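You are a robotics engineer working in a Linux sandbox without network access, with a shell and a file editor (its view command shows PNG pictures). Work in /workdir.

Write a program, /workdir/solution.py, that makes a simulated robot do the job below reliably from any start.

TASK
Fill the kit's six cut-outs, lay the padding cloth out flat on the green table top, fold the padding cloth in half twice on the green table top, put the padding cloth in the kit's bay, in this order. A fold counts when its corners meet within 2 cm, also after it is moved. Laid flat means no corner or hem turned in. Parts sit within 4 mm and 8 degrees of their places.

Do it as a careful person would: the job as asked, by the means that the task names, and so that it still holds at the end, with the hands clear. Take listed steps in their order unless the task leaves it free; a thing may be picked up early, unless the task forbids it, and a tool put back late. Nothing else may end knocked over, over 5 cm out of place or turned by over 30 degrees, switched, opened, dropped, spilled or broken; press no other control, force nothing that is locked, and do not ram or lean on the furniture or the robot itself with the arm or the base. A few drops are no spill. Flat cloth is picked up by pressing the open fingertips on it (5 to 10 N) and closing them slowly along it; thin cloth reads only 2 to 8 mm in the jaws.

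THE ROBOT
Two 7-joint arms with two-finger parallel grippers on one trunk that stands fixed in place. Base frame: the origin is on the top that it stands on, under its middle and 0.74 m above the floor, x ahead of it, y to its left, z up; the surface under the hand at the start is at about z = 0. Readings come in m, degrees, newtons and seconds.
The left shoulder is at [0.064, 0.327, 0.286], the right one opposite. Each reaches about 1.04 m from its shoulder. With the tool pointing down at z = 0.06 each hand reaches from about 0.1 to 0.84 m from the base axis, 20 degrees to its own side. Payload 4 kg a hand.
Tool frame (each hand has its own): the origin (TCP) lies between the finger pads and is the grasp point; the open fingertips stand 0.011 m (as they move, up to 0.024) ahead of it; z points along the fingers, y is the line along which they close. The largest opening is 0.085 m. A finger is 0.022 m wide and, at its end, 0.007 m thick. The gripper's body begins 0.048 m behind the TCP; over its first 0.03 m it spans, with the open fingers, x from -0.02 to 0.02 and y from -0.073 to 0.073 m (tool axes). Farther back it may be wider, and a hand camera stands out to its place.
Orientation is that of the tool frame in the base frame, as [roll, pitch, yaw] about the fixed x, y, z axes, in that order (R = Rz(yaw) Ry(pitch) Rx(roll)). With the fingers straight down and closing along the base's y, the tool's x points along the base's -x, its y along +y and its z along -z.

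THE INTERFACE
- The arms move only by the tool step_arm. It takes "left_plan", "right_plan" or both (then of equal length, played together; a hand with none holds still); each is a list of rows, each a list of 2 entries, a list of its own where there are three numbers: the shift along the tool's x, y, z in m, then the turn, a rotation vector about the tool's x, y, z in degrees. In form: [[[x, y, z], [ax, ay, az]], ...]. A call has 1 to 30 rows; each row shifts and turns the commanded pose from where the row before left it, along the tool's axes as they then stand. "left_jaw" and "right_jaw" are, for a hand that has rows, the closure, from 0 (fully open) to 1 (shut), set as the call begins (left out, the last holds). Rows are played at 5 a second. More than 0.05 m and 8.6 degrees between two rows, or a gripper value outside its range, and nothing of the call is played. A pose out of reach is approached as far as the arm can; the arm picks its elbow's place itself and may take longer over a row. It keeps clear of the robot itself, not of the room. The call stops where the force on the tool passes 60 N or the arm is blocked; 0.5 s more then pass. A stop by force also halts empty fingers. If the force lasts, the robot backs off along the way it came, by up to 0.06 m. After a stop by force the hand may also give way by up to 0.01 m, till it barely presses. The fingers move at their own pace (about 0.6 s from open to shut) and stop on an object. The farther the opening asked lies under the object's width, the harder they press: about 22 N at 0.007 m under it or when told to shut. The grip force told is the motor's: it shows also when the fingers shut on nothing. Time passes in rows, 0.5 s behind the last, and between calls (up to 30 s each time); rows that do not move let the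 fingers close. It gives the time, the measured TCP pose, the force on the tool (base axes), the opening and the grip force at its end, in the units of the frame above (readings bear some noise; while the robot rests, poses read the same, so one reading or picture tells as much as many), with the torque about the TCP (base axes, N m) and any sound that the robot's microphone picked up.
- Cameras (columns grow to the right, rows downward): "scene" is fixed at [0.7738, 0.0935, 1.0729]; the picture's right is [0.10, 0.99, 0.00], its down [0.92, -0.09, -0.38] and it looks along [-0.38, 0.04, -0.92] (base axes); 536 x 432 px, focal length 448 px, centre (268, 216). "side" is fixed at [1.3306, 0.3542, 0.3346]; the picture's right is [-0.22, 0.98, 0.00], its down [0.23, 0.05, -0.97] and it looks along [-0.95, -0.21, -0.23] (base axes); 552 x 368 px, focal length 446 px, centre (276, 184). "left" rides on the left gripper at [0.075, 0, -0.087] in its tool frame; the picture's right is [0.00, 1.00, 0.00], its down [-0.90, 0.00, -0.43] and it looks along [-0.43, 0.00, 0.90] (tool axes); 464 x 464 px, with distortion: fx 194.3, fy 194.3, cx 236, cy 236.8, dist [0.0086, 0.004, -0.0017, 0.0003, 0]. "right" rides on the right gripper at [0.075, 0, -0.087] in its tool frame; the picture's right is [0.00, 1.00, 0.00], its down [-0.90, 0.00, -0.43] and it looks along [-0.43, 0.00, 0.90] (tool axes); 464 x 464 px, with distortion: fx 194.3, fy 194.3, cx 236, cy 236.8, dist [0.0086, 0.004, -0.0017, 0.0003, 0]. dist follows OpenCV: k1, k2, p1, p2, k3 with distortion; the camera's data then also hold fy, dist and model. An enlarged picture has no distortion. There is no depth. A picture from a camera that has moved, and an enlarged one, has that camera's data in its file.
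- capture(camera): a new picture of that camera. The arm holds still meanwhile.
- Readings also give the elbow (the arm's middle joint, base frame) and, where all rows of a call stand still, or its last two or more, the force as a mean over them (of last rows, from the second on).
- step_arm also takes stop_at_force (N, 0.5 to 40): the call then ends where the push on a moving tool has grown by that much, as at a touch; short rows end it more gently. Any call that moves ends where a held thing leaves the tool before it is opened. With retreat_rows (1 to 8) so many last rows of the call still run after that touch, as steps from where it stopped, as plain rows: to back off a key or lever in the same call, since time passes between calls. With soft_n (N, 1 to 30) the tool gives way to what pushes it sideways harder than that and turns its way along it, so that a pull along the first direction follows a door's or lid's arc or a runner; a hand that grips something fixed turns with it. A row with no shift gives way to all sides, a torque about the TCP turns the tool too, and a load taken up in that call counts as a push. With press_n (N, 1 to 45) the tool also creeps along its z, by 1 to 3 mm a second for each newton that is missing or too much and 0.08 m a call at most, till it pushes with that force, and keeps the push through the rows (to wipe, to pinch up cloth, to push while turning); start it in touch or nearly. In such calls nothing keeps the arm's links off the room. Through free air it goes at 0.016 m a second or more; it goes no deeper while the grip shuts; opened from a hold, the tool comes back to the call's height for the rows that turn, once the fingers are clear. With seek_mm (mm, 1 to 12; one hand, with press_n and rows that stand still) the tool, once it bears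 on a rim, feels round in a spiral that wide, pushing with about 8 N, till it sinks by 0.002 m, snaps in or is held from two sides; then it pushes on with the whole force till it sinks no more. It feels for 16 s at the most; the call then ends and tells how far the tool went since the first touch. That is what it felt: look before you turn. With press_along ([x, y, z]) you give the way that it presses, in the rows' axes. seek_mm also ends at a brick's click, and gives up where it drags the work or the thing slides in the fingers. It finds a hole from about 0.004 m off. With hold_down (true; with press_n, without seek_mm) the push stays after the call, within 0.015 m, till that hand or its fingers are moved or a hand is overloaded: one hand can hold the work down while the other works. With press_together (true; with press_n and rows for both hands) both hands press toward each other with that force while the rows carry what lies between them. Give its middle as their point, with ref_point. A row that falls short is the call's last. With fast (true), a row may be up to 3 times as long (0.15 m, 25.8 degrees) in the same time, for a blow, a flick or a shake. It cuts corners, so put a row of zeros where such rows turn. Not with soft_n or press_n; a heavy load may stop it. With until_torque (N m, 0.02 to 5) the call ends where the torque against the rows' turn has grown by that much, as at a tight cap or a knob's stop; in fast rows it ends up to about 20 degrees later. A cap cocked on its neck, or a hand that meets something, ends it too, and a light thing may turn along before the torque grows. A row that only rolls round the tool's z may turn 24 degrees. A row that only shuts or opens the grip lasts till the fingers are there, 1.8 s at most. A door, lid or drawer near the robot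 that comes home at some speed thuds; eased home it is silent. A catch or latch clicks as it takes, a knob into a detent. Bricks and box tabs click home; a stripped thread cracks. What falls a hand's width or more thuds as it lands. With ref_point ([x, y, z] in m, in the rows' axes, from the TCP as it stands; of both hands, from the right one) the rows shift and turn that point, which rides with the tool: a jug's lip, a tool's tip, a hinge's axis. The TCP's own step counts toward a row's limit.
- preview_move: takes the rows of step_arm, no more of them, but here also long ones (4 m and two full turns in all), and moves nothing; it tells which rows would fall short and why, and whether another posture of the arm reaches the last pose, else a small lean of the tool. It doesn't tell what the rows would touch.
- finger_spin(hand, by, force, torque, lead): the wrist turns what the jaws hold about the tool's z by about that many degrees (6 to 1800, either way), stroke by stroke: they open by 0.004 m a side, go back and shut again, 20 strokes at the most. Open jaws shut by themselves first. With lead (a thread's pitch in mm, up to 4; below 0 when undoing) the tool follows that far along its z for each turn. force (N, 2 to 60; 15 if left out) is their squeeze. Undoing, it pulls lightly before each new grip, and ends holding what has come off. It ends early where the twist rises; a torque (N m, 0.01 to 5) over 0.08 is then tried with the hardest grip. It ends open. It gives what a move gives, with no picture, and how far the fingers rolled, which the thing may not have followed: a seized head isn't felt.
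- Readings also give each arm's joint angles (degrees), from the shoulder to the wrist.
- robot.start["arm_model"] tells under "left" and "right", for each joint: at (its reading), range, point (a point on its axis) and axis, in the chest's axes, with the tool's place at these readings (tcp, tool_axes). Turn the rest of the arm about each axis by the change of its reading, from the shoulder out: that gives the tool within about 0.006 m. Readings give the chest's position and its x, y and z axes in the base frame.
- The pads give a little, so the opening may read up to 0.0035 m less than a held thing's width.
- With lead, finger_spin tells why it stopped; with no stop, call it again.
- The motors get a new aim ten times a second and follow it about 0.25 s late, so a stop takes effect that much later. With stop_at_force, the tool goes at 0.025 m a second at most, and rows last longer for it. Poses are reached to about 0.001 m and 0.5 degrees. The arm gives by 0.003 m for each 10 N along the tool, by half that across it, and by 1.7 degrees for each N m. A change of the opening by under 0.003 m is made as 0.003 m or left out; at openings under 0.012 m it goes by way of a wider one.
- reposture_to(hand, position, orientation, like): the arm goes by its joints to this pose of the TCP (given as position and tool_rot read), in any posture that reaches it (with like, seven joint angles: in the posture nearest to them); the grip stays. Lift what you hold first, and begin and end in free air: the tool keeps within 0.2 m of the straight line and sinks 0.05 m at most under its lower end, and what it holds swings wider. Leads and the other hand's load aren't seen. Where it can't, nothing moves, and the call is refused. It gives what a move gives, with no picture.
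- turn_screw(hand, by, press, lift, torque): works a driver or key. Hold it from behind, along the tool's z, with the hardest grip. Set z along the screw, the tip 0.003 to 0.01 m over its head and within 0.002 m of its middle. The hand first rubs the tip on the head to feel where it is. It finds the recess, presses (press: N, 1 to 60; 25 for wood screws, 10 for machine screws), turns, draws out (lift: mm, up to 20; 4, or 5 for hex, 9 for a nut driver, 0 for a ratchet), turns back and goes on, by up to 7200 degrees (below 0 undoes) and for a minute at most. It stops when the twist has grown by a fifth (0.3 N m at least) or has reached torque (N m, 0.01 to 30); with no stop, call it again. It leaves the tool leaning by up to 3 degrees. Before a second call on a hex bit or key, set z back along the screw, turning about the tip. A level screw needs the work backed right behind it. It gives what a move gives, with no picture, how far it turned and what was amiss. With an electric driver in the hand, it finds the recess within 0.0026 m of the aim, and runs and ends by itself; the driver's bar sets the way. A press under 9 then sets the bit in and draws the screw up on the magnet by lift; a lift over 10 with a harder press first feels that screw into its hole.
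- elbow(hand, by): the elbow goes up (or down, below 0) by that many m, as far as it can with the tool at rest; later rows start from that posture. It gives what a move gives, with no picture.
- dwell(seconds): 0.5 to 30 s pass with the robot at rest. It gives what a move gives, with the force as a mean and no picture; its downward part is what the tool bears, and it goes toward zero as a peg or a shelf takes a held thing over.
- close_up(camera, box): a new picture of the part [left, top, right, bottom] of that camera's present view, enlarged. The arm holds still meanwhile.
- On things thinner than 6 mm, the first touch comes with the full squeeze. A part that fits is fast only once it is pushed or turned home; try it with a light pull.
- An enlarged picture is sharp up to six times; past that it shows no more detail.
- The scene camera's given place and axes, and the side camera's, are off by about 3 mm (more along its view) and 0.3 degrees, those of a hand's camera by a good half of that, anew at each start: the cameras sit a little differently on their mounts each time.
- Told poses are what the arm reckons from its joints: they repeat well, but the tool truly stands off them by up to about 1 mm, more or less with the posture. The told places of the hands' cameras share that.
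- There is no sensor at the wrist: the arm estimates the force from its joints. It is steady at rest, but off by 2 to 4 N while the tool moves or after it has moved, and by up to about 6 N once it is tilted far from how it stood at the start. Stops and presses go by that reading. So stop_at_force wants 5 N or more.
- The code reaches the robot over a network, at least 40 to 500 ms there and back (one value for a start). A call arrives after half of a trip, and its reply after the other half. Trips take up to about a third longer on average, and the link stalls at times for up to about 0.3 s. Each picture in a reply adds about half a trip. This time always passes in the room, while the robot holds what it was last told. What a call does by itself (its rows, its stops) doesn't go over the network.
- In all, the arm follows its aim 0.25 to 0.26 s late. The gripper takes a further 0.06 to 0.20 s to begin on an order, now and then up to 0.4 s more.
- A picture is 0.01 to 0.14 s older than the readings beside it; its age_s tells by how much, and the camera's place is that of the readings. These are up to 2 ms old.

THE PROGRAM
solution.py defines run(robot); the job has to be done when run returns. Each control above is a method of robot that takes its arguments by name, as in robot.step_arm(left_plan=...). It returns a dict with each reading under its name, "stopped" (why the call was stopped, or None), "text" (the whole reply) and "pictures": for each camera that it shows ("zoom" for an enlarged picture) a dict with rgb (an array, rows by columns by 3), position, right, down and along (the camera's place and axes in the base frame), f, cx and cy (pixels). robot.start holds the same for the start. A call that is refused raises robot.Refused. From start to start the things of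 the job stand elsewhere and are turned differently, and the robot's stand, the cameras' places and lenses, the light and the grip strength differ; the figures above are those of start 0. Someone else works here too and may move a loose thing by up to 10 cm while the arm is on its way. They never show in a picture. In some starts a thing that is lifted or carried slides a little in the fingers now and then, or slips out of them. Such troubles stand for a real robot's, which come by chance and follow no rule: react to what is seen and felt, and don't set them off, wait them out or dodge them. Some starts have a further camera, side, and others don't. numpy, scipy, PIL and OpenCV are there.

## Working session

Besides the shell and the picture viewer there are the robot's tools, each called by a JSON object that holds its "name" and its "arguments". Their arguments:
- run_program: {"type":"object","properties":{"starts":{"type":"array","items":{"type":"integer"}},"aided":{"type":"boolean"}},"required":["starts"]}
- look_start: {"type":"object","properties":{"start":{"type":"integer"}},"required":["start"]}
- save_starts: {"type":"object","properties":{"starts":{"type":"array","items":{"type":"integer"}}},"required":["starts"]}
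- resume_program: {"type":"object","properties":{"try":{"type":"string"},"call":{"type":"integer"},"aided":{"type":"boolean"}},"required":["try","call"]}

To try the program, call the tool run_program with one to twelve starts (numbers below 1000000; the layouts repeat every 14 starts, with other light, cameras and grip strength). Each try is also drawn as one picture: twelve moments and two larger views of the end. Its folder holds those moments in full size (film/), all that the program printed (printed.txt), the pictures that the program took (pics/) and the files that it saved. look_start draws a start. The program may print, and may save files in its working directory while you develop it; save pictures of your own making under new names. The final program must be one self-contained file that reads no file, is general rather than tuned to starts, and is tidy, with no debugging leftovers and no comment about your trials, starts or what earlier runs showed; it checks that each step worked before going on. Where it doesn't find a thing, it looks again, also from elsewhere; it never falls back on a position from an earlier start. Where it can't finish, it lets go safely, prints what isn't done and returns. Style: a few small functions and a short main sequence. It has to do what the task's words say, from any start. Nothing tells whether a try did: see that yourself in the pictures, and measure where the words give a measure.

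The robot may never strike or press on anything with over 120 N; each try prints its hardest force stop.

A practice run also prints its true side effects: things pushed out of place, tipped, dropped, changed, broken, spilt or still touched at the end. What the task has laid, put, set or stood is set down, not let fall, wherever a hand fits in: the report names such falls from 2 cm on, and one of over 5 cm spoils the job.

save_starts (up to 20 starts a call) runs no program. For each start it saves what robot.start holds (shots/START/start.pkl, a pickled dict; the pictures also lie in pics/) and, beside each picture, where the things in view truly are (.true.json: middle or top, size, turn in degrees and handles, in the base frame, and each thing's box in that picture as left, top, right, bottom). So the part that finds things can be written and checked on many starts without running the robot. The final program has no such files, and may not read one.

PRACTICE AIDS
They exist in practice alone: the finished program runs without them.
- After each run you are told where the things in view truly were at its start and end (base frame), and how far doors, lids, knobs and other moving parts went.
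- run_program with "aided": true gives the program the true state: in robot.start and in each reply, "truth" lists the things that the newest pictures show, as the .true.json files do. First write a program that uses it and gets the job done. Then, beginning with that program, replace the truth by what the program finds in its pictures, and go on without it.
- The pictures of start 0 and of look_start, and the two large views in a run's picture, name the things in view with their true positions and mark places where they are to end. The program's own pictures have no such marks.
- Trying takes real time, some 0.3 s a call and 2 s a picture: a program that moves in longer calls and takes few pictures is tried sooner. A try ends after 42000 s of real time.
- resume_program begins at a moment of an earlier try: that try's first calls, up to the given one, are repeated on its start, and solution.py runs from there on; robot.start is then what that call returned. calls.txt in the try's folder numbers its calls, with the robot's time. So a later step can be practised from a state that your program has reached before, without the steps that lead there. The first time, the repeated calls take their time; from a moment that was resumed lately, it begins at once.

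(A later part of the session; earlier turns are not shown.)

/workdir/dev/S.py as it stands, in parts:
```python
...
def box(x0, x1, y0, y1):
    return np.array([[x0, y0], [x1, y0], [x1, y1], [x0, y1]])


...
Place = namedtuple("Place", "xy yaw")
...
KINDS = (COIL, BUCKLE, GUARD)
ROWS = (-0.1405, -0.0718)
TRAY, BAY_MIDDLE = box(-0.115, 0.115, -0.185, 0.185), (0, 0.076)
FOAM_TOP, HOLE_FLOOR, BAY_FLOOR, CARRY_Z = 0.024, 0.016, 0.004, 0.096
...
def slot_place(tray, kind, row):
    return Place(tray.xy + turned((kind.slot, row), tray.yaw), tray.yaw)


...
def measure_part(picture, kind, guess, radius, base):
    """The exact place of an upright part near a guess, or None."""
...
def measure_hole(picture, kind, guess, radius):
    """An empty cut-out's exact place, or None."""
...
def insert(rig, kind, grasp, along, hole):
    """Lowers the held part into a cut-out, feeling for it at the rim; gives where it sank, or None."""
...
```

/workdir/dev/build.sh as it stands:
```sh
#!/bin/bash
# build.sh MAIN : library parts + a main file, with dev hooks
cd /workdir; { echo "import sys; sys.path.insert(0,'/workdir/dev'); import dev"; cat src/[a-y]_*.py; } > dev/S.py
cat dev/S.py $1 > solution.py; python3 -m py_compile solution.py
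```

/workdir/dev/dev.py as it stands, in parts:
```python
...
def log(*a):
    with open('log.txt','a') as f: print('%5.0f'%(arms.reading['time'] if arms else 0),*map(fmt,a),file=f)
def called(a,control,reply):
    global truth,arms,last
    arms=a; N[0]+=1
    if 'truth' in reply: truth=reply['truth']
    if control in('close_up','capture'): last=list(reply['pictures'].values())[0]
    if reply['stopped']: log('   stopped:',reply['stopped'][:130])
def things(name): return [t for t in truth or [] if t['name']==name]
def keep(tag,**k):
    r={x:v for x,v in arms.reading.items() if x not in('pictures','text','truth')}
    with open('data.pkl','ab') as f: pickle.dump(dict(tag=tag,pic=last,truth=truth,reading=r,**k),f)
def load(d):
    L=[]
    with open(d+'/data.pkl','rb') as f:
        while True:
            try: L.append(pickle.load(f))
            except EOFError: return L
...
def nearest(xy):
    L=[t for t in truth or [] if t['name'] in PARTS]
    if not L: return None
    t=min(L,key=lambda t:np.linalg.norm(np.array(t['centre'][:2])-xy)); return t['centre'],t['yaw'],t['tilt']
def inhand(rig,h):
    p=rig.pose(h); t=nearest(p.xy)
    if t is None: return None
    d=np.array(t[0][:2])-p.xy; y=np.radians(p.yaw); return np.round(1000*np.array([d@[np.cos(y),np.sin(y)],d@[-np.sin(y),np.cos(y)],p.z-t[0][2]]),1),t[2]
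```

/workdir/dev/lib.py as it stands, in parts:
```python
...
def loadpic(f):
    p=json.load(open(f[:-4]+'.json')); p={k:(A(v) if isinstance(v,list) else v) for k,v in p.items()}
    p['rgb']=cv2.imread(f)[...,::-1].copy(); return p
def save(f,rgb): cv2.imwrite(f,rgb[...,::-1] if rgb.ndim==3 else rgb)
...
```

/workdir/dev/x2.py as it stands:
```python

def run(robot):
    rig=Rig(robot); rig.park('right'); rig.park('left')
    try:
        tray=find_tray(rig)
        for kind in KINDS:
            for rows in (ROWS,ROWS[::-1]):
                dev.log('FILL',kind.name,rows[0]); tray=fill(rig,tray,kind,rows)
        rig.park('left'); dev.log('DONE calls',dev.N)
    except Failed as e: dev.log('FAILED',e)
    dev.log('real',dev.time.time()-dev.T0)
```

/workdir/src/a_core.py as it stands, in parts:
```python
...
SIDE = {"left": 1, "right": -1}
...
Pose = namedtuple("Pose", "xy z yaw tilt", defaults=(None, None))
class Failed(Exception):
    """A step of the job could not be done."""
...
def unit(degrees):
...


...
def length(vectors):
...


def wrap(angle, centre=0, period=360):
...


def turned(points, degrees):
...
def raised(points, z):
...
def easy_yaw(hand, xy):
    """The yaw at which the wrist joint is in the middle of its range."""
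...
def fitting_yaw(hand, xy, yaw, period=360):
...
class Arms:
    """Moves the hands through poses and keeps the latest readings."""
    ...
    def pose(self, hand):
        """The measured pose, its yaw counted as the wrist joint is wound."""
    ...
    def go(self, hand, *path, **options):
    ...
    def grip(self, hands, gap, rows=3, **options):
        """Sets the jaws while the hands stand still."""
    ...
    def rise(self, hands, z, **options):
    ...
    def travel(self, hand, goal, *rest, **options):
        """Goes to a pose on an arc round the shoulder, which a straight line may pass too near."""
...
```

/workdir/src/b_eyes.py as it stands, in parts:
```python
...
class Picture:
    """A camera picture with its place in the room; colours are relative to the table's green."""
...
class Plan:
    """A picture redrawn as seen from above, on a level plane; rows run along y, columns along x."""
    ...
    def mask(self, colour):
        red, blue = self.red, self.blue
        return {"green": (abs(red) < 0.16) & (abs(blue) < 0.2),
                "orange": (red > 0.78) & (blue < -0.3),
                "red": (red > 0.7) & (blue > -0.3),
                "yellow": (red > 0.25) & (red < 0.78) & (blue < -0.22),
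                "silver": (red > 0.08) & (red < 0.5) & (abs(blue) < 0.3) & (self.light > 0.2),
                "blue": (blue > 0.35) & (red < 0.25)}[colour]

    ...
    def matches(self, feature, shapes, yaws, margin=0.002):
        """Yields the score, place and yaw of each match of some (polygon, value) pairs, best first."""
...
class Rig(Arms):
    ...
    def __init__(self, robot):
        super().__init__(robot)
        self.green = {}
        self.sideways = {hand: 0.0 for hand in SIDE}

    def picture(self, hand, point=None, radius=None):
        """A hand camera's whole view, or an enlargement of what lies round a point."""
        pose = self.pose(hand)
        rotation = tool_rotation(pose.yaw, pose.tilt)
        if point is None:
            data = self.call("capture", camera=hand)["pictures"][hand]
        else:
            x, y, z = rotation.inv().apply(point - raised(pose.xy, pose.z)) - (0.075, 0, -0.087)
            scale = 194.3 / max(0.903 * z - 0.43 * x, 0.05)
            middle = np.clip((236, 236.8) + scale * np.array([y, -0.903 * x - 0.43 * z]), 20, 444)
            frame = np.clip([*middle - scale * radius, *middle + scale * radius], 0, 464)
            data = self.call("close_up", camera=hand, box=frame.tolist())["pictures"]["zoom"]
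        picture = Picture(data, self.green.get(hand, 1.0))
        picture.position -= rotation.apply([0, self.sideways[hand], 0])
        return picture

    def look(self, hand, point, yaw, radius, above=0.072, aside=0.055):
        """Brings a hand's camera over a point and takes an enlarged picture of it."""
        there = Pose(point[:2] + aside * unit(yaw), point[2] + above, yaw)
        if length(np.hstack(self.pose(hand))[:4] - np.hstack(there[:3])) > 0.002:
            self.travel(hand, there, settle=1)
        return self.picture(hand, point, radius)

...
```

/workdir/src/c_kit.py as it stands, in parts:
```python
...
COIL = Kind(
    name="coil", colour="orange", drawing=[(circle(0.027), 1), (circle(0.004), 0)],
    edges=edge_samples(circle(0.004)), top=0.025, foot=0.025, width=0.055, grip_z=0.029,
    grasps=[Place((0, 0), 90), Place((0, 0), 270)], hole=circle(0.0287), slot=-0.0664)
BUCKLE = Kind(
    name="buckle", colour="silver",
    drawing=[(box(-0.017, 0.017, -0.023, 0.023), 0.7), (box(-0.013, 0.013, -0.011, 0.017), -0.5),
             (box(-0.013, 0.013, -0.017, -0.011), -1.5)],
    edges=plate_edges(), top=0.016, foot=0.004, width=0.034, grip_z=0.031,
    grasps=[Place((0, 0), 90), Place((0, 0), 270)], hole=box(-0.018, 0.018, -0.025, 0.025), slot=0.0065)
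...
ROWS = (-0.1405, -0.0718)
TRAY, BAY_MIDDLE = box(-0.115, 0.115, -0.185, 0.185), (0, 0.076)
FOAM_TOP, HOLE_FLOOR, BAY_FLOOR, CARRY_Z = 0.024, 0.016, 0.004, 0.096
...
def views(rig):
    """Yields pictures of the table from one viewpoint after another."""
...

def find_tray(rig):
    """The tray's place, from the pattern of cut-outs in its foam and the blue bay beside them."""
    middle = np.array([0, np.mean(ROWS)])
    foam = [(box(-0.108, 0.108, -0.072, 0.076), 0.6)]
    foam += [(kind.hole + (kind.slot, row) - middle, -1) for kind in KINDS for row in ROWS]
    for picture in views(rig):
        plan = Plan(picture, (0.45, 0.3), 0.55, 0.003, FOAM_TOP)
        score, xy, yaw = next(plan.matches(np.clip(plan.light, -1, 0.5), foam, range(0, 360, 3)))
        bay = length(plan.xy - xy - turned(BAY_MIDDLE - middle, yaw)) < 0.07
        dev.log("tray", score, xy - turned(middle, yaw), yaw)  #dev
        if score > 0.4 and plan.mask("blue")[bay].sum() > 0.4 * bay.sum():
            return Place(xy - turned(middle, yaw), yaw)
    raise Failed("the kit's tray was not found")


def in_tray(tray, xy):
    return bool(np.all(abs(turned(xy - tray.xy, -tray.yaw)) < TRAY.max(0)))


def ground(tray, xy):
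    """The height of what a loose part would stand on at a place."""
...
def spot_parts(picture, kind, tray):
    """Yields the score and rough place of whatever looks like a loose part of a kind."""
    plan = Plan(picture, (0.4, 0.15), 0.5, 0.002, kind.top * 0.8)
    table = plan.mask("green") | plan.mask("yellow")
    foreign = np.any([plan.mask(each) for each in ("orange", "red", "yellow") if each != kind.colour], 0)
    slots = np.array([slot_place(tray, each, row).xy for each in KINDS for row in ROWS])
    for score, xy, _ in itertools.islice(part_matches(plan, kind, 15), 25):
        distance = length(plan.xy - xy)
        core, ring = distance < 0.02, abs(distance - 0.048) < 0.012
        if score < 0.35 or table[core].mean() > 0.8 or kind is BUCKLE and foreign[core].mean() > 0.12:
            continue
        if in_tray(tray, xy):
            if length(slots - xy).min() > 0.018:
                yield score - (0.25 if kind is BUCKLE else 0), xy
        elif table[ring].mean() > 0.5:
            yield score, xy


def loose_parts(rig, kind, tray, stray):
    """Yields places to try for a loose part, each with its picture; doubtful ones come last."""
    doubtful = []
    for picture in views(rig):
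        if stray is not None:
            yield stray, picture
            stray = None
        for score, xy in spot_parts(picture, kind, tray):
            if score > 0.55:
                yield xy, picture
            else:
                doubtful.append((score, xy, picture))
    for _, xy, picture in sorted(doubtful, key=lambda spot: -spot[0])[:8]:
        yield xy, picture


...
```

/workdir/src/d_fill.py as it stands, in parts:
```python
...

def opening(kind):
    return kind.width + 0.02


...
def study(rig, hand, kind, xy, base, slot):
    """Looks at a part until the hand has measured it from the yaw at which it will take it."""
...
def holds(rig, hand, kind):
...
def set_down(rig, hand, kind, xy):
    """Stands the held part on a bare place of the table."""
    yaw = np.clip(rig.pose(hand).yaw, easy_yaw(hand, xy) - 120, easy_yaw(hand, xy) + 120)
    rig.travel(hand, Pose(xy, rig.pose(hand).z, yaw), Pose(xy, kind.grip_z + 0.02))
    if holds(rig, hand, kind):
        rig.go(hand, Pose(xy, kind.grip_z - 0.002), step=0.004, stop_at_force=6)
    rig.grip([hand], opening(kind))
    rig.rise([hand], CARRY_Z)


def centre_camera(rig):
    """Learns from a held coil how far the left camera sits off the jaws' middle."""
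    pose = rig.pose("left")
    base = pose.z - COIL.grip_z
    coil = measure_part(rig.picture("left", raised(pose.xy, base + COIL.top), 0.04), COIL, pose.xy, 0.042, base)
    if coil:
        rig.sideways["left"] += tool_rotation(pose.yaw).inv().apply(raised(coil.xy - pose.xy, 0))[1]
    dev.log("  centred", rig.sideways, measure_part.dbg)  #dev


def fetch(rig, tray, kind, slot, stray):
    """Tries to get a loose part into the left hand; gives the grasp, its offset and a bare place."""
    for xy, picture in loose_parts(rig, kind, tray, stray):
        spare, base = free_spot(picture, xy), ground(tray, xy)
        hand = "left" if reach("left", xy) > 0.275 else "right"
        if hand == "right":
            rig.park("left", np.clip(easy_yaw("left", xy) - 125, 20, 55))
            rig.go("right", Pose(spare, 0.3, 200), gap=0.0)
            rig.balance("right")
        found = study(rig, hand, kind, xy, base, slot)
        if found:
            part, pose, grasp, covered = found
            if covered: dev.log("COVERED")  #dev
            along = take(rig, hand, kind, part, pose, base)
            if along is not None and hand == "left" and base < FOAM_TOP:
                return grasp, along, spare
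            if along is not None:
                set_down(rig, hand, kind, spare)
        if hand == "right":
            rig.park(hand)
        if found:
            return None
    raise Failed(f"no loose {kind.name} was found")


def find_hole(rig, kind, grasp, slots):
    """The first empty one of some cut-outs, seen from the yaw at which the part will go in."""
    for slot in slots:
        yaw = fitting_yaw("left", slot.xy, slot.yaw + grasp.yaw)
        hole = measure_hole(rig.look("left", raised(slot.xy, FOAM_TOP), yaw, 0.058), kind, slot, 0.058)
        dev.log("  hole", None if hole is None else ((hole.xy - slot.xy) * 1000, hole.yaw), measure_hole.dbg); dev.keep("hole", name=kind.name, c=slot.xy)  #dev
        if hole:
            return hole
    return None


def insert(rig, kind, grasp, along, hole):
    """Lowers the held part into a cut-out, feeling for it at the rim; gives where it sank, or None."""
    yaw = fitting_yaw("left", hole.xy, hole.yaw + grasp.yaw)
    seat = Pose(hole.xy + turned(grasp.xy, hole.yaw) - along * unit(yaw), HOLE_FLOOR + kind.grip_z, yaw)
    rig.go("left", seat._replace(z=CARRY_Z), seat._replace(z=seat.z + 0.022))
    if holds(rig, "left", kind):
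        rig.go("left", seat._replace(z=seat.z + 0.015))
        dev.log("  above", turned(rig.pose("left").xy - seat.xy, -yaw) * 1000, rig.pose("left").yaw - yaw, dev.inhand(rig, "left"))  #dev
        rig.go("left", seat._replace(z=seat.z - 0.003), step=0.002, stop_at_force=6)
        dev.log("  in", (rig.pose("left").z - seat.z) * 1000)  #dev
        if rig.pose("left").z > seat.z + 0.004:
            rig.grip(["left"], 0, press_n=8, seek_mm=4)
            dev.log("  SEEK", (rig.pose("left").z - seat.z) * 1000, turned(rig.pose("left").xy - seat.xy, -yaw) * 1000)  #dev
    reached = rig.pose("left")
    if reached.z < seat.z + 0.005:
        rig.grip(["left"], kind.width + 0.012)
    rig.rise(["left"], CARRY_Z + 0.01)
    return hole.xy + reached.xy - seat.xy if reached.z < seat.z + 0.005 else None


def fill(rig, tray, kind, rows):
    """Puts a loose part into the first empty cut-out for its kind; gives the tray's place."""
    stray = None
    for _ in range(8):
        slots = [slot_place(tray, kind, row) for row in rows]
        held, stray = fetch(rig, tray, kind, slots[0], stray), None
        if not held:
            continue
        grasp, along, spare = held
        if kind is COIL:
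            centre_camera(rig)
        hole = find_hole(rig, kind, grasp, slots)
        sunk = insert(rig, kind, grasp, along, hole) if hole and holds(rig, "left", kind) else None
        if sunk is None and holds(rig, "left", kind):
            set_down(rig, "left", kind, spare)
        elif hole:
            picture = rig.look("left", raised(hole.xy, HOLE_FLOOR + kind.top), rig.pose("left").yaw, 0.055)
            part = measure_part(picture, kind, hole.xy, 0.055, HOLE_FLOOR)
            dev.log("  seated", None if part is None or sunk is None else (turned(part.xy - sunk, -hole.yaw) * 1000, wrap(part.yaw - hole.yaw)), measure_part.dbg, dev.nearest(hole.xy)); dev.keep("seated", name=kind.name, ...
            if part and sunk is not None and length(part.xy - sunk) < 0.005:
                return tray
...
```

View /workdir/dev/m1.png

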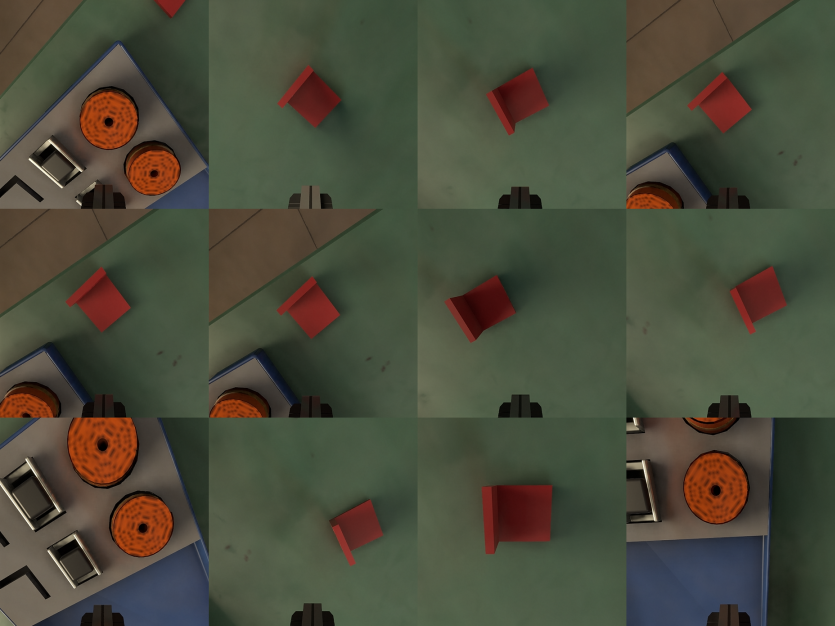

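```bash
cd /workdir && cat > dev/t8.py <<'E'
import sys,glob,re; sys.path.insert(0,'/workdir/dev'); from S import *
K={k.name:k for k in KINDS}; NM=dict(coil='lashing coil',buckle='small cam buckle',guard='edge guard')
for d in sorted(glob.glob('/workdir/runs/043_*')):
    L=dev.load(d); out=[]; prev=None; side=float(re.findall(r'centred \{left:(\S+)',open(d+'/log.txt').read())[1])
    for r in L:
        if r['tag']=='part': prev=r
        if r['tag']!='hole': continue
        k=K[r['name']]; row=[]
        for q in (prev,r):
            a=Arms.__new__(Arms); a.reading=q['reading']; yaw=a.pose('left').yaw
            full=[x for x in L if 0]; pic=Picture(q['pic'],[80,105,82])
            if q is r:
                t=[t for t in q['truth'] if t['name']=='kit tray'][0]; tr=Place(np.array(t['centre'][:2]),t['yaw'])
                sl=min((slot_place(tr,k,x) for x in ROWS),key=lambda s:length(s.xy-q['c'])); m=measure_hole(pic,k,sl,0.058); true=sl.xy
            else:
                t=min((t for t in q['truth'] if t['name']==NM[k.name]),key=lambda t:length(np.array(t['centre'][:2])-q['c'])); true=np.array(t['centre'][:2]); m=measure_part(pic,k,q['c'],0.058,0)
            row.append('  none   ' if m is None else '%4.1f %4.1f'%tuple(turned(m.xy-true,-yaw)*1000))
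        out.append(k.name[0]+' '+'|'.join(row))
    print(d[-7:],'%4.1f'%(side*1000),'  '.join(out[:6]))
E
python3 dev/t8.py
```

```text
_start0 -1.8 c  0.7 -1.0| 1.3 -1.8  c  1.3 -1.1| 0.6 -1.6  b -0.0 -1.6| 0.7 -1.3  b  0.5 -0.5| 1.2 -0.5  g  0.2 -1.5|-0.1 -0.8  g  1.2 -1.6| 1.0 -1.4
start10  1.5 c  2.0  2.4| 2.6  2.2  c  2.2  2.9| 2.3  1.7  b  2.5  3.0| 2.5  2.9  b  2.2  2.2| 4.1  1.6  g  2.2  3.3| 0.1  0.6  g  3.0  3.2| 4.2  4.3
start12 -0.3 c -3.5  0.4|-2.4 -0.4  c -2.8  0.1|-3.2 -0.2  c -3.3  0.1|-3.6 -0.6  b -3.4 -0.3|-1.9 -1.1  b -3.5 -0.1|-3.5  0.5  g -2.9  0.0|-3.1  1.4
start13 -0.6 c -0.2 -0.6| 0.6 -0.5  c  1.0 -1.1| 0.2 -0.7  b -0.9 -0.5|  none     b -0.9 -0.5|-0.0  0.4  b -0.4 -0.3| 0.4  0.3  b -0.8 -0.2|-0.2  0.3
_start2  1.5 c  0.8  2.5| 1.2  1.4  c  1.7  2.5| 0.4  0.6  b  2.8  2.5| 1.3  1.9  b  0.9  2.4| 3.6  0.9  g  1.2  3.3| 1.2  2.7  g  1.0  1.8| 3.6  3.6
_start3 -1.1 c -1.2 -1.8| 1.2 -1.3  c  0.3 -1.1| 0.4 -1.5  b -1.2 -2.1| 0.5 -0.9  b -0.3 -1.3|-0.9 -1.6  g -0.1 -2.0| 0.6  0.3  g  0.5 -0.8| 0.7 -1.2
_start4  0.3 c -0.8 -0.8| 0.5 -0.7  c -1.7 -0.3|-0.3 -0.8  b -1.0 -0.4|-3.2  0.3  b -1.0  0.2|-0.1  0.0  g -1.6 -0.6|-0.1 -1.3  g -1.0 -0.4|-0.5  0.9
_start5 -1.3 c -0.3 -1.4| 0.2 -1.8  c -0.5 -1.1|-0.6 -1.8  b -0.0 -2.0|-0.5 -1.0  b  0.2 -0.4|-0.9 -0.4  g -0.5 -1.0|-0.2  0.4  g -0.5 -1.2| 0.8 -0.4
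_start6 -0.6 c -0.4 -0.8| 0.9 -1.1  c -0.0 -0.1| 0.5 -1.1  b  0.5 -0.5| 0.7 -0.5  b -0.0 -0.5|-0.3 -2.3  g -0.1 -0.6|-0.2  1.9  g -1.0 -1.5|  none   
_start7 -0.1 c -0.1 -0.2|-0.3 -0.1  c -1.0  0.6|-1.3 -0.2  b -1.5 -0.3|-1.0  0.8  b -1.5  0.6|-0.6  0.4  g -1.3 -0.5|-1.4  3.3  g -0.8  0.4| 1.1  0.8
_start8 -0.1 c -1.2 -1.2| 1.1 -2.1  c -1.1 -1.5|-0.2 -1.8  b -1.0 -2.5| 1.5 -1.3  b -1.0 -0.8|-0.3 -1.1  g -0.6 -1.9| 0.8 -1.3  g  0.2 -2.0| 0.7 -0.9
_start9 -0.2 c -0.6  0.1| 0.1 -0.2  c -0.2  0.7|-0.6 -0.3  b -0.5 -0.4| 0.1 -1.9  b  0.1 -0.5|-0.8  0.5  g -1.1  0.2|-0.4  1.5  g  1.1 -0.7|-1.3  1.5
```

```bash
cd /workdir && cat > dev/t9.py <<'E'
import sys,glob,re,json; sys.path.insert(0,'/workdir/dev'); from S import *
from lib import loadpic
def find(picture,mode):
    plan = Plan(picture, (0.45, 0.3), 0.6, 0.003, FOAM_TOP)
    grey=(plan.red>0.1)&(plan.red<0.5)&(abs(plan.blue-0.15)<0.2)&(plan.light>-0.5)
    sh=[(TRAY,1),(box(-0.108,0.108,-0.027,0.179),-1)]+[(k.hole+(k.slot,r),0) for k in KINDS for r in ROWS]
    feat=1.0*grey-plan.mask('blue')
    return next(plan.matches(feat,sh,range(0,360,3))),feat
import time
for d in sorted(glob.glob('/workdir/runs/043_*')):
    fs=[f for f in sorted(glob.glob(d+'/pics/*_left.png')) if '000_' not in f]
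    p=loadpic(fs[0]); rgb=cv2.GaussianBlur(p['rgb'].astype(np.float32)+2,(0,0),1.5).reshape(-1,3); g=np.median(rgb[(rgb[:,0]<0.9*rgb[:,1])&(rgb[:,2]<rgb[:,1])&(rgb[:,1]>25)],0)
    out=[]
    for f in [fs[0],fs[len(fs)//2],fs[-1]]:
        t=time.time(); (s,xy,yaw),feat=find(Picture(loadpic(f),g),0); out.append('%.2f %.3f %.3f %d'%(s,*xy,yaw))
    print(d[-7:],' | '.join(out),'%.1f'%(time.time()-t))
    if d.endswith('t6'): dev.save('/workdir/dev/m1.png',(feat+1)*127)
E
python3 dev/t9.py
```

```text
_start0 0.83 0.594 0.312 45 | 0.84 0.594 0.312 45 | 0.58 0.597 0.315 45 0.3
start10 0.81 0.591 0.306 45 | 0.81 0.591 0.306 45 | 0.51 0.687 0.411 45 0.3
start12 0.81 0.597 0.312 45 | 0.80 0.591 0.312 42 | 0.55 0.567 0.009 45 0.3
start13 0.80 0.399 0.546 90 | 0.77 0.399 0.549 90 | 0.77 0.402 0.543 90 0.3
_start2 0.80 0.591 0.309 45 | 0.80 0.591 0.309 45 | 0.80 0.591 0.312 45 0.3
_start3 0.76 0.300 0.546 90 | 0.74 0.300 0.546 90 | 0.72 0.300 0.546 90 0.3
_start4 0.82 0.597 0.315 45 | 0.82 0.597 0.315 45 | 0.81 0.597 0.315 45 0.3
_start5 0.79 0.600 0.315 45 | 0.79 0.600 0.315 45 | 0.52 0.828 -0.078 243 0.3
_start6 0.78 0.300 0.543 90 | 0.76 0.303 0.540 90 | 0.56 0.531 0.087 90 0.3
_start7 0.80 0.597 0.315 45 | 0.80 0.597 0.315 45 | 0.78 0.597 0.318 45 0.3
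_start8 0.79 0.594 0.315 45 | 0.78 0.594 0.315 45 | 0.76 0.594 0.315 45 0.3
_start9 0.86 0.591 0.312 45 | 0.86 0.594 0.315 45 | 0.86 0.594 0.315 45 0.3
```

```bash
cd /workdir && python3 - <<'E'
def sub(f,a,b):
    s=open(f).read(); assert s.count(a)==1,(f,a,s.count(a)); open(f,'w').write(s.replace(a,b))
def between(f,a,b,new):
    s=open(f).read(); i=s.index(a); j=s.index(b,i) if b else len(s); open(f,'w').write(s[:i]+new+s[j:])
f='src/b_eyes.py'
sub(f,'self.sideways = {hand: 0.0 for hand in SIDE}','self.bias = {hand: np.zeros(2) for hand in SIDE}')
sub(f,'picture.position -= rotation.apply([0, self.sideways[hand], 0])','picture.position -= raised(turned(self.bias[hand], pose.yaw), 0)')
sub(f,'''                "blue": (blue''','''                "grey": (red > 0.1) & (red < 0.5) & (abs(blue - 0.15) < 0.2) & (self.light > -0.5),
                "blue": (blue''')
sub(f,'''                "silver": (red > 0.08) & (red < 0.5) & (abs(blue) < 0.3) & (self.light > 0.2),
''','')
sub(f,'def look(self, hand, point, yaw, radius, above=0.072, aside=0.055):','def look(self, hand, point, yaw, radius, above=0.072, step=0.045):')
sub(f,'point[:2] + aside * unit(yaw)','point[:2] + 0.055 * unit(yaw)')
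sub(f,'self.travel(hand, there, settle=1)','self.travel(hand, there, step=step, settle=1)')
f='src/c_kit.py'
sub(f,'colour="silver"','colour="grey"')
between(f,'def find_tray','def in_tray','''def find_tray(rig):
    """The tray's place, from its grey foam with the cut-outs and the blue bay beside that."""
    drawing = [(TRAY, 1), (BAY, -1)] + [(kind.hole + (kind.slot, row), 0) for kind in KINDS for row in ROWS]
    for picture in views(rig):
        plan = Plan(picture, (0.45, 0.3), 0.6, 0.003, FOAM_TOP)
        score, xy, yaw = next(plan.matches(1.0 * plan.mask("grey") - plan.mask("blue"), drawing, range(0, 360, 3)))
        dev.log("tray", score, xy, yaw)  #dev
        if score > 0.62:
            return Place(xy, yaw)
    raise Failed("the kit's tray was not found")


''')
sub(f,'TRAY, BAY_MIDDLE = box(-0.115, 0.115, -0.185, 0.185), (0, 0.076)','TRAY, BAY = box(-0.115, 0.115, -0.185, 0.185), box(-0.108, 0.108, -0.027, 0.179)')
sub(f,'''    slots = np.array([slot_place(tray, each, row).xy for each in KINDS for row in ROWS])
''','')
sub(f,'''            if length(slots - xy).min() > 0.018:
                yield score - (0.25 if kind is BUCKLE else 0), xy''','''            yield score - (0.5 if ground(tray, xy) == FOAM_TOP or kind is BUCKLE else 0), xy''')
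sub(f,'[:8]:\n        yield xy, picture','[:10]:\n        yield xy, picture')
f='src/d_fill.py'
between(f,'def centre_camera','def fetch','''def calibrate(rig, tray):
    """Sees one cut-out from two opposite yaws: half the difference is the left camera's own error."""
    slot = slot_place(tray, COIL, ROWS[0])
    yaws = easy_yaw("left", slot.xy) + np.array([-90, 90])
    holes = [measure_hole(rig.look("left", raised(slot.xy, FOAM_TOP), yaw, 0.058), COIL, slot, 0.058)
             for yaw in yaws]
    if all(holes):
        rig.bias["left"] += turned(holes[0].xy - holes[1].xy, -yaws[0]) / 2
    dev.log("bias", rig.bias["left"] * 1000)  #dev


''')
sub(f,'''        found = study(rig, hand, kind, xy, base, slot)
        if found:
''','''        found = study(rig, hand, kind, xy, base, slot)
        if found and xy is not stray and min(length(found[0].xy - slot_place(tray, kind, row).xy) for row in ROWS) < 0.01:
            found = None
        if found:
''')
sub(f,'''        hole = measure_hole(rig.look("left", raised(slot.xy, FOAM_TOP), yaw, 0.058), kind, slot, 0.058)
''','''        picture = rig.look("left", raised(slot.xy, FOAM_TOP), yaw, 0.058, step=CARRY_STEP)
        hole = measure_hole(picture, kind, slot, 0.058)
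''')
sub(f,'Pose(xy, kind.grip_z + 0.02))','Pose(xy, kind.grip_z + 0.02), step=CARRY_STEP)')
sub(f,'def opening(kind):','CARRY_STEP = 0.018\n\n\ndef opening(kind):')
between(f,'def insert',None,'''def insert(rig, kind, grasp, along, hole):
    """Touches the held part down at and round a cut-out until it sinks below the rim, and lets go."""
    yaw = fitting_yaw("left", hole.xy, hole.yaw + grasp.yaw)
    seat = Pose(hole.xy + turned(grasp.xy, hole.yaw) - along * unit(yaw), HOLE_FLOOR + kind.grip_z, yaw)
    rig.go("left", seat._replace(z=CARRY_Z), seat._replace(z=seat.z + 0.02), step=CARRY_STEP)
    rings = [*0.0013 * unit(np.arange(0, 360, 60)).T, *0.0025 * unit(np.arange(20, 380, 45)).T]
    rim, sunk = seat.z + FOAM_TOP - HOLE_FLOOR, False
    for offset in [(0, 0), (0, 0.004), (0, 0), *rings, (0, 0)]:
        if sunk or not holds(rig, "left", kind):
            break
        spot, here = seat._replace(xy=seat.xy + turned(offset, yaw)), rig.pose("left")
        clear = max(rim + 0.005, here.z)
        rig.go("left", here._replace(z=clear), spot._replace(z=clear))
        dev.log("  above", turned(rig.pose("left").xy - seat.xy, -yaw) * 1000, rig.pose("left").yaw - yaw, dev.inhand(rig, "left"))  #dev
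        rig.go("left", spot._replace(z=seat.z - 0.003), step=0.0013, stop_at_force=6)
        sunk, rim = rig.pose("left").z < rim - 0.0055, max(rim, rig.pose("left").z)
        dev.log("  TAP", np.array(offset) * 1000, (rig.pose("left").z - seat.z) * 1000)  #dev
    if sunk:
        rig.grip(["left"], kind.width + 0.012)
    rig.rise(["left"], CARRY_Z + 0.01)
    return sunk


def fill(rig, tray, kind, rows):
    """Puts a loose part into the first empty cut-out for its kind; gives the tray's place."""
    stray = None
    for _ in range(8):
        slots = [slot_place(tray, kind, row) for row in rows]
        held, stray = fetch(rig, tray, kind, slots[0], stray), None
        if not held:
            continue
        grasp, along, spare = held
        hole = find_hole(rig, kind, grasp, slots)
        sunk = hole and holds(rig, "left", kind) and insert(rig, kind, grasp, along, hole)
        if not sunk and holds(rig, "left", kind):
            set_down(rig, "left", kind, spare)
        elif hole:
            picture = rig.look("left", raised(hole.xy, HOLE_FLOOR + kind.top), rig.pose("left").yaw, 0.055)
            part = measure_part(picture, kind, hole.xy, 0.055, HOLE_FLOOR)
            dev.log("  seated", None if part is None else (turned(part.xy - hole.xy, -hole.yaw) * 1000, wrap(part.yaw - hole.yaw)), measure_part.dbg, dev.nearest(hole.xy)); dev.keep("seated", name=kind.name, c=hole.xy)  #dev
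            if part and sunk and length(part.xy - hole.xy) < 0.0038:
                return tray
            stray = part and part.xy
        tray = find_tray(rig)
    raise Failed(f"a {kind.name} could not be seated")
''')
sub('dev/x2.py','tray=find_tray(rig)\n','tray=find_tray(rig); calibrate(rig,tray)\n')
sub('dev/dev.py',"if reply['stopped']: log(","if reply['stopped'] and 'as was asked' not in reply['stopped']: log(")
E
dev/build.sh dev/x2.py
```

```text
(no output)
```

{"name": "run_program", "arguments": {"starts": [0,1,2,3,6,8,10,13], "aided": true}}

```text
start 0: the program ran to its end; ended at 409 s after 217 calls; force stops 0; side effects: none; picture: runs/044_start0/film.png
truly, at the start (base frame, m): lashing coil middle [0.396, -0.081, 0.013], turned -134.0 degrees; small cam buckle middle [0.424, 0.202, 0.01], turned -72.0 degrees; edge guard middle [0.487, 0.149, 0.018], turned -156.0 degrees; lashing coil middle [0.497, -0.009, 0.013], turned 40.0 degrees; small cam buckle middle [0.368, 0.095, 0.01], turned 47.0 degrees; edge guard middle [0.283, 0.094, 0.018], turned -145.0 degrees; padding cloth middle [0.198, -0.143, 0.019], its own corners [[0.172, -0.244, 0.007], [0.242, -0.173, 0.002], [0.282, -0.114, 0.001], [0.143, -0.093, 0.002]], 21% lying open; green table top top [0.276, 0.163, 0.0], turned 45.0 degrees; kit's bay top [0.54, 0.365, 0.004], turned 45.0 degrees; leaflet middle [0.362, 0.521, 0.133], turned 42.0 degrees; kit tray middle [0.594, 0.311, 0.012], turned 45.0 degrees
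truly, at the end (base frame, m): lashing coil middle [0.599, 0.214, 0.029], turned -134.0 degrees; small cam buckle middle [0.651, 0.265, 0.026], turned 45.0 degrees; edge guard middle [0.746, 0.266, 0.034], turned 44.0 degrees; lashing coil middle [0.648, 0.165, 0.029], turned 18.0 degrees; small cam buckle middle [0.698, 0.217, 0.026], turned 45.0 degrees; edge guard middle [0.699, 0.313, 0.034], turned 45.0 degrees; padding cloth middle [0.198, -0.143, 0.019], its own corners [[0.172, -0.244, 0.007], [0.242, -0.173, 0.002], [0.282, -0.114, 0.001], [0.143, -0.093, 0.002]], 21% lying open; green table top top [0.276, 0.163, 0.0], turned 45.0 degrees; kit's bay top [0.54, 0.365, 0.004], turned 45.0 degrees; leaflet middle [0.362, 0.521, 0.133], turned 42.0 degrees; kit tray middle [0.594, 0.311, 0.012], turned 45.0 degrees

start 1: the program ran to its end; ended at 220 s after 134 calls; force stops 0; side effects: none; picture: runs/044_start1/film.png
truly, at the start (base frame, m): lashing coil middle [0.487, 0.115, 0.013], turned -172.0 degrees; small cam buckle middle [0.365, 0.107, 0.01], turned 15.0 degrees; edge guard middle [0.468, -0.074, 0.018], turned -124.0 degrees; lashing coil middle [0.368, 0.233, 0.013], turned 60.0 degrees; small cam buckle middle [0.398, 0.024, 0.01], turned 176.0 degrees; edge guard middle [0.591, 0.073, 0.018], turned -91.0 degrees; padding cloth middle [0.121, -0.167, 0.022], its own corners [[0.09, -0.264, 0.007], [0.153, -0.201, 0.002], [0.199, -0.129, 0.001], [0.06, -0.129, 0.001]], 19% lying open; green table top top [0.276, 0.163, 0.0], turned 45.0 degrees; kit's bay top [0.54, 0.365, 0.004], turned 45.0 degrees; leaflet middle [0.347, 0.513, 0.133], turned 50.0 degrees; kit tray middle [0.594, 0.311, 0.012], turned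 45.0 degrees
truly, at the end (base frame, m): lashing coil middle [0.598, 0.213, 0.029], turned 158.0 degrees; small cam buckle middle [0.649, 0.265, 0.026], turned 45.0 degrees; edge guard middle [0.697, 0.312, 0.034], turned 45.0 degrees; lashing coil middle [0.646, 0.165, 0.029], turned 31.0 degrees; small cam buckle middle [0.698, 0.215, 0.026], turned 45.0 degrees; edge guard middle [0.745, 0.263, 0.034], turned 45.0 degrees; padding cloth middle [0.121, -0.167, 0.022], its own corners [[0.09, -0.264, 0.007], [0.153, -0.201, 0.002], [0.199, -0.129, 0.001], [0.06, -0.129, 0.001]], 19% lying open; green table top top [0.276, 0.163, 0.0], turned 45.0 degrees; kit's bay top [0.54, 0.365, 0.004], turned 45.0 degrees; leaflet middle [0.347, 0.513, 0.133], turned 50.0 degrees; kit tray middle [0.594, 0.311, 0.012], turned 45.0 degrees

start 2: the program ran to its end; ended at 416 s after 222 calls; force stops 0; side effects: none; picture: runs/044_start2/film.png
truly, at the start (base frame, m): lashing coil middle [0.272, -0.099, 0.013], turned 132.0 degrees; small cam buckle middle [0.404, 0.258, 0.01], turned -103.0 degrees; edge guard middle [0.597, 0.06, 0.018], turned 175.0 degrees; lashing coil middle [0.449, 0.038, 0.013], turned 61.0 degrees; small cam buckle middle [0.395, 0.136, 0.01], turned -174.0 degrees; edge guard middle [0.478, -0.057, 0.018], turned -68.0 degrees; padding cloth middle [0.146, -0.069, 0.023], its own corners [[0.087, -0.166, 0.008], [0.177, -0.104, 0.009], [0.257, -0.032, 0.001], [0.088, -0.024, 0.001]], 24% lying open; green table top top [0.276, 0.163, 0.0], turned 45.0 degrees; kit's bay top [0.54, 0.365, 0.004], turned 45.0 degrees; leaflet middle [0.323, 0.475, 0.133], turned 44.0 degrees; kit tray middle [0.594, 0.311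, 0.012], turned 45.0 degrees
truly, at the end (base frame, m): lashing coil middle [0.601, 0.212, 0.029], turned 111.0 degrees; small cam buckle middle [0.7, 0.216, 0.026], turned 46.0 degrees; edge guard middle [0.747, 0.264, 0.034], turned 46.0 degrees; lashing coil middle [0.648, 0.165, 0.029], turned 51.0 degrees; small cam buckle middle [0.65, 0.264, 0.026], turned 45.0 degrees; edge guard middle [0.699, 0.312, 0.034], turned 46.0 degrees; padding cloth middle [0.146, -0.069, 0.023], its own corners [[0.087, -0.166, 0.008], [0.177, -0.104, 0.009], [0.257, -0.032, 0.001], [0.088, -0.024, 0.001]], 24% lying open; green table top top [0.276, 0.163, 0.0], turned 45.0 degrees; kit's bay top [0.541, 0.363, 0.004], turned 45.0 degrees; leaflet middle [0.323, 0.475, 0.133], turned 44.0 degrees; kit tray middle [0.595, 0.31, 0.012], turned 45.0 degrees

start 3: the program ran to its end; ended at 438 s after 235 calls; force stops 0; side effects: none; picture: runs/044_start3/film.png
truly, at the start (base frame, m): lashing coil middle [0.368, 0.213, 0.013], turned -141.0 degrees; small cam buckle middle [0.326, 0.369, 0.01], turned 124.0 degrees; edge guard middle [0.485, 0.094, 0.018], turned -43.0 degrees; lashing coil middle [0.118, 0.136, 0.013], turned 160.0 degrees; small cam buckle middle [0.196, 0.33, 0.01], turned -97.0 degrees; edge guard middle [0.476, 0.227, 0.018], turned 156.0 degrees; padding cloth middle [0.261, -0.113, 0.018], its own corners [[0.325, -0.204, 0.004], [0.312, -0.101, 0.001], [0.286, -0.021, 0.001], [0.169, -0.121, 0.002]], 22% lying open; green table top top [0.18, 0.21, 0.0], turned 90.0 degrees; kit's bay top [0.224, 0.54, 0.004], turned 90.0 degrees; kit tray middle [0.3, 0.54, 0.012], turned 90.0 degrees
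truly, at the end (base frame, m): lashing coil middle [0.44, 0.475, 0.029], turned 159.0 degrees; small cam buckle middle [0.439, 0.546, 0.026], turned 90.0 degrees; edge guard middle [0.372, 0.615, 0.034], turned 90.0 degrees; lashing coil middle [0.372, 0.475, 0.029], turned -125.0 degrees; small cam buckle middle [0.373, 0.546, 0.026], turned 90.0 degrees; edge guard middle [0.44, 0.615, 0.034], turned 90.0 degrees; padding cloth middle [0.261, -0.113, 0.018], its own corners [[0.325, -0.204, 0.004], [0.312, -0.101, 0.001], [0.286, -0.021, 0.001], [0.169, -0.121, 0.002]], 22% lying open; green table top top [0.18, 0.21, 0.0], turned 90.0 degrees; kit's bay top [0.224, 0.54, 0.004], turned 90.0 degrees; kit tray middle [0.3, 0.54, 0.012], turned 90.0 degrees

start 6: the program ran to its end; ended at 531 s after 298 calls; force stops 0; side effects: none; picture: runs/044_start6/film.png
truly, at the start (base frame, m): lashing coil middle [0.355, 0.203, 0.013], turned -131.0 degrees; small cam buckle middle [0.214, 0.258, 0.01], turned -112.0 degrees; edge guard middle [0.213, 0.154, 0.018], turned -160.0 degrees; lashing coil middle [0.459, 0.156, 0.013], turned 172.0 degrees; small cam buckle middle [0.32, 0.302, 0.01], turned 117.0 degrees; edge guard middle [0.236, 0.348, 0.018], turned 94.0 degrees; padding cloth middle [0.34, -0.082, 0.018], its own corners [[0.393, -0.167, 0.01], [0.397, -0.079, 0.001], [0.371, 0.002, 0.001], [0.249, -0.101, 0.001]], 23% lying open; green table top top [0.18, 0.21, 0.0], turned 90.0 degrees; kit's bay top [0.224, 0.54, 0.004], turned 90.0 degrees; kit tray middle [0.3, 0.54, 0.012], turned 90.0 degrees
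truly, at the end (base frame, m): lashing coil middle [0.372, 0.474, 0.029], turned -117.0 degrees; small cam buckle middle [0.372, 0.546, 0.026], turned 90.0 degrees; edge guard middle [0.372, 0.615, 0.034], turned 90.0 degrees; lashing coil middle [0.439, 0.473, 0.029], turned -173.0 degrees; small cam buckle middle [0.44, 0.546, 0.026], turned 90.0 degrees; edge guard middle [0.439, 0.614, 0.034], turned 90.0 degrees; padding cloth middle [0.34, -0.082, 0.018], its own corners [[0.393, -0.167, 0.01], [0.397, -0.079, 0.001], [0.371, 0.002, 0.001], [0.249, -0.101, 0.001]], 23% lying open; green table top top [0.18, 0.21, 0.0], turned 90.0 degrees; kit's bay top [0.224, 0.54, 0.004], turned 90.0 degrees; kit tray middle [0.3, 0.54, 0.012], turned 90.0 degrees

start 8: the program ran to its end; ended at 245 s after 135 calls; force stops 0; side effects: none; picture: runs/044_start8/film.png
truly, at the start (base frame, m): lashing coil middle [0.463, 0.028, 0.013], turned 35.0 degrees; small cam buckle middle [0.4, 0.174, 0.01], turned -170.0 degrees; edge guard middle [0.5, 0.13, 0.018], turned -56.0 degrees; lashing coil middle [0.373, 0.075, 0.013], turned 145.0 degrees; small cam buckle middle [0.381, -0.042, 0.01], turned 111.0 degrees; edge guard middle [0.583, 0.091, 0.018], turned -56.0 degrees; padding cloth middle [0.136, -0.145, 0.019], its own corners [[0.139, -0.246, 0.006], [0.188, -0.146, 0.001], [0.203, -0.087, 0.012], [0.084, -0.097, 0.001]], 20% lying open; green table top top [0.276, 0.163, 0.0], turned 45.0 degrees; kit's bay top [0.54, 0.365, 0.004], turned 45.0 degrees; leaflet middle [0.317, 0.495, 0.133], turned 45.0 degrees; kit tray middle [0.594, 0.311, 0.012], turned 45.0 degrees
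truly, at the end (base frame, m): lashing coil middle [0.646, 0.166, 0.029], turned 50.0 degrees; small cam buckle middle [0.649, 0.265, 0.026], turned 45.0 degrees; edge guard middle [0.5, 0.13, 0.018], turned -56.0 degrees; lashing coil middle [0.598, 0.214, 0.029], turned 85.0 degrees; small cam buckle middle [0.697, 0.217, 0.026], turned 45.0 degrees; edge guard middle [0.583, 0.091, 0.018], turned -56.0 degrees; padding cloth middle [0.136, -0.145, 0.019], its own corners [[0.139, -0.246, 0.006], [0.188, -0.146, 0.001], [0.203, -0.087, 0.012], [0.084, -0.097, 0.001]], 20% lying open; green table top top [0.276, 0.163, 0.0], turned 45.0 degrees; kit's bay top [0.54, 0.365, 0.004], turned 45.0 degrees; kit tray middle [0.594, 0.311, 0.012], turned 45.0 degrees; leaflet middle [0.317, 0.495, 0.133], turned 45.0 degrees

start 10: the program ran to its end; ended at 308 s after 187 calls; force stops 0; side effects: none; picture: runs/044_start10/film.png
truly, at the start (base frame, m): lashing coil middle [0.393, 0.048, 0.013], turned -27.0 degrees; small cam buckle middle [0.545, 0.123, 0.01], turned 92.0 degrees; edge guard middle [0.252, -0.107, 0.018], turned -47.0 degrees; lashing coil middle [0.171, 0.151, 0.013], turned -49.0 degrees; small cam buckle middle [0.336, 0.121, 0.01], turned -166.0 degrees; edge guard middle [0.43, 0.223, 0.018], turned -177.0 degrees; padding cloth middle [0.153, -0.123, 0.023], its own corners [[0.11, -0.205, 0.009], [0.194, -0.164, 0.001], [0.25, -0.079, 0.03], [0.088, -0.075, 0.003]], 22% lying open; green table top top [0.276, 0.163, 0.0], turned 45.0 degrees; kit's bay top [0.54, 0.365, 0.004], turned 45.0 degrees; leaflet middle [0.359, 0.525, 0.133], turned 47.0 degrees; kit tray middle [0.594, 0.311, 0.012], turned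 45.0 degrees
truly, at the end (base frame, m): lashing coil middle [0.646, 0.166, 0.029], turned -40.0 degrees; small cam buckle middle [0.697, 0.218, 0.026], turned 45.0 degrees; edge guard middle [0.698, 0.313, 0.034], turned 45.0 degrees; lashing coil middle [0.598, 0.215, 0.029], turned -64.0 degrees; small cam buckle middle [0.65, 0.265, 0.026], turned 44.0 degrees; edge guard middle [0.745, 0.265, 0.034], turned 45.0 degrees; padding cloth middle [0.152, -0.123, 0.022], its own corners [[0.11, -0.205, 0.009], [0.194, -0.164, 0.001], [0.244, -0.127, 0.001], [0.088, -0.074, 0.002]], 23% lying open; green table top top [0.276, 0.163, 0.0], turned 45.0 degrees; kit's bay top [0.54, 0.365, 0.004], turned 45.0 degrees; leaflet middle [0.359, 0.525, 0.133], turned 47.0 degrees; kit tray middle [0.594, 0.311, 0.012], turned 45.0 degrees

start 13: the program ran to its end; ended at 400 s after 209 calls; force stops 0; side effects: none; picture: runs/044_start13/film.png
truly, at the start (base frame, m): lashing coil middle [0.233, 0.25, 0.013], turned -151.0 degrees; small cam buckle middle [0.475, 0.165, 0.01], turned -175.0 degrees; edge guard middle [0.552, 0.05, 0.018], turned -114.0 degrees; lashing coil middle [0.566, 0.281, 0.013], turned -61.0 degrees; small cam buckle middle [0.467, 0.052, 0.01], turned -164.0 degrees; edge guard middle [0.382, 0.096, 0.018], turned -41.0 degrees; padding cloth middle [0.441, -0.08, 0.024], its own corners [[0.484, -0.185, 0.005], [0.497, -0.083, 0.001], [0.475, 0.017, 0.001], [0.378, -0.087, 0.001]], 20% lying open; green table top top [0.28, 0.21, 0.0], turned 90.0 degrees; kit's bay top [0.324, 0.54, 0.004], turned 90.0 degrees; kit tray middle [0.4, 0.54, 0.012], turned 90.0 degrees; leaflet middle [0.09, 0.625, 0.133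], turned 93.0 degrees
truly, at the end (base frame, m): lashing coil middle [0.471, 0.474, 0.029], turned -136.0 degrees; small cam buckle middle [0.472, 0.547, 0.026], turned 90.0 degrees; edge guard middle [0.539, 0.614, 0.034], turned 89.0 degrees; lashing coil middle [0.54, 0.475, 0.029], turned -62.0 degrees; small cam buckle middle [0.54, 0.546, 0.026], turned 90.0 degrees; edge guard middle [0.473, 0.614, 0.034], turned 90.0 degrees; padding cloth middle [0.441, -0.08, 0.024], its own corners [[0.484, -0.185, 0.005], [0.497, -0.083, 0.001], [0.475, 0.017, 0.001], [0.378, -0.087, 0.001]], 20% lying open; green table top top [0.28, 0.21, 0.0], turned 90.0 degrees; kit's bay top [0.324, 0.54, 0.004], turned 90.0 degrees; kit tray middle [0.4, 0.54, 0.012], turned 90.0 degrees
```

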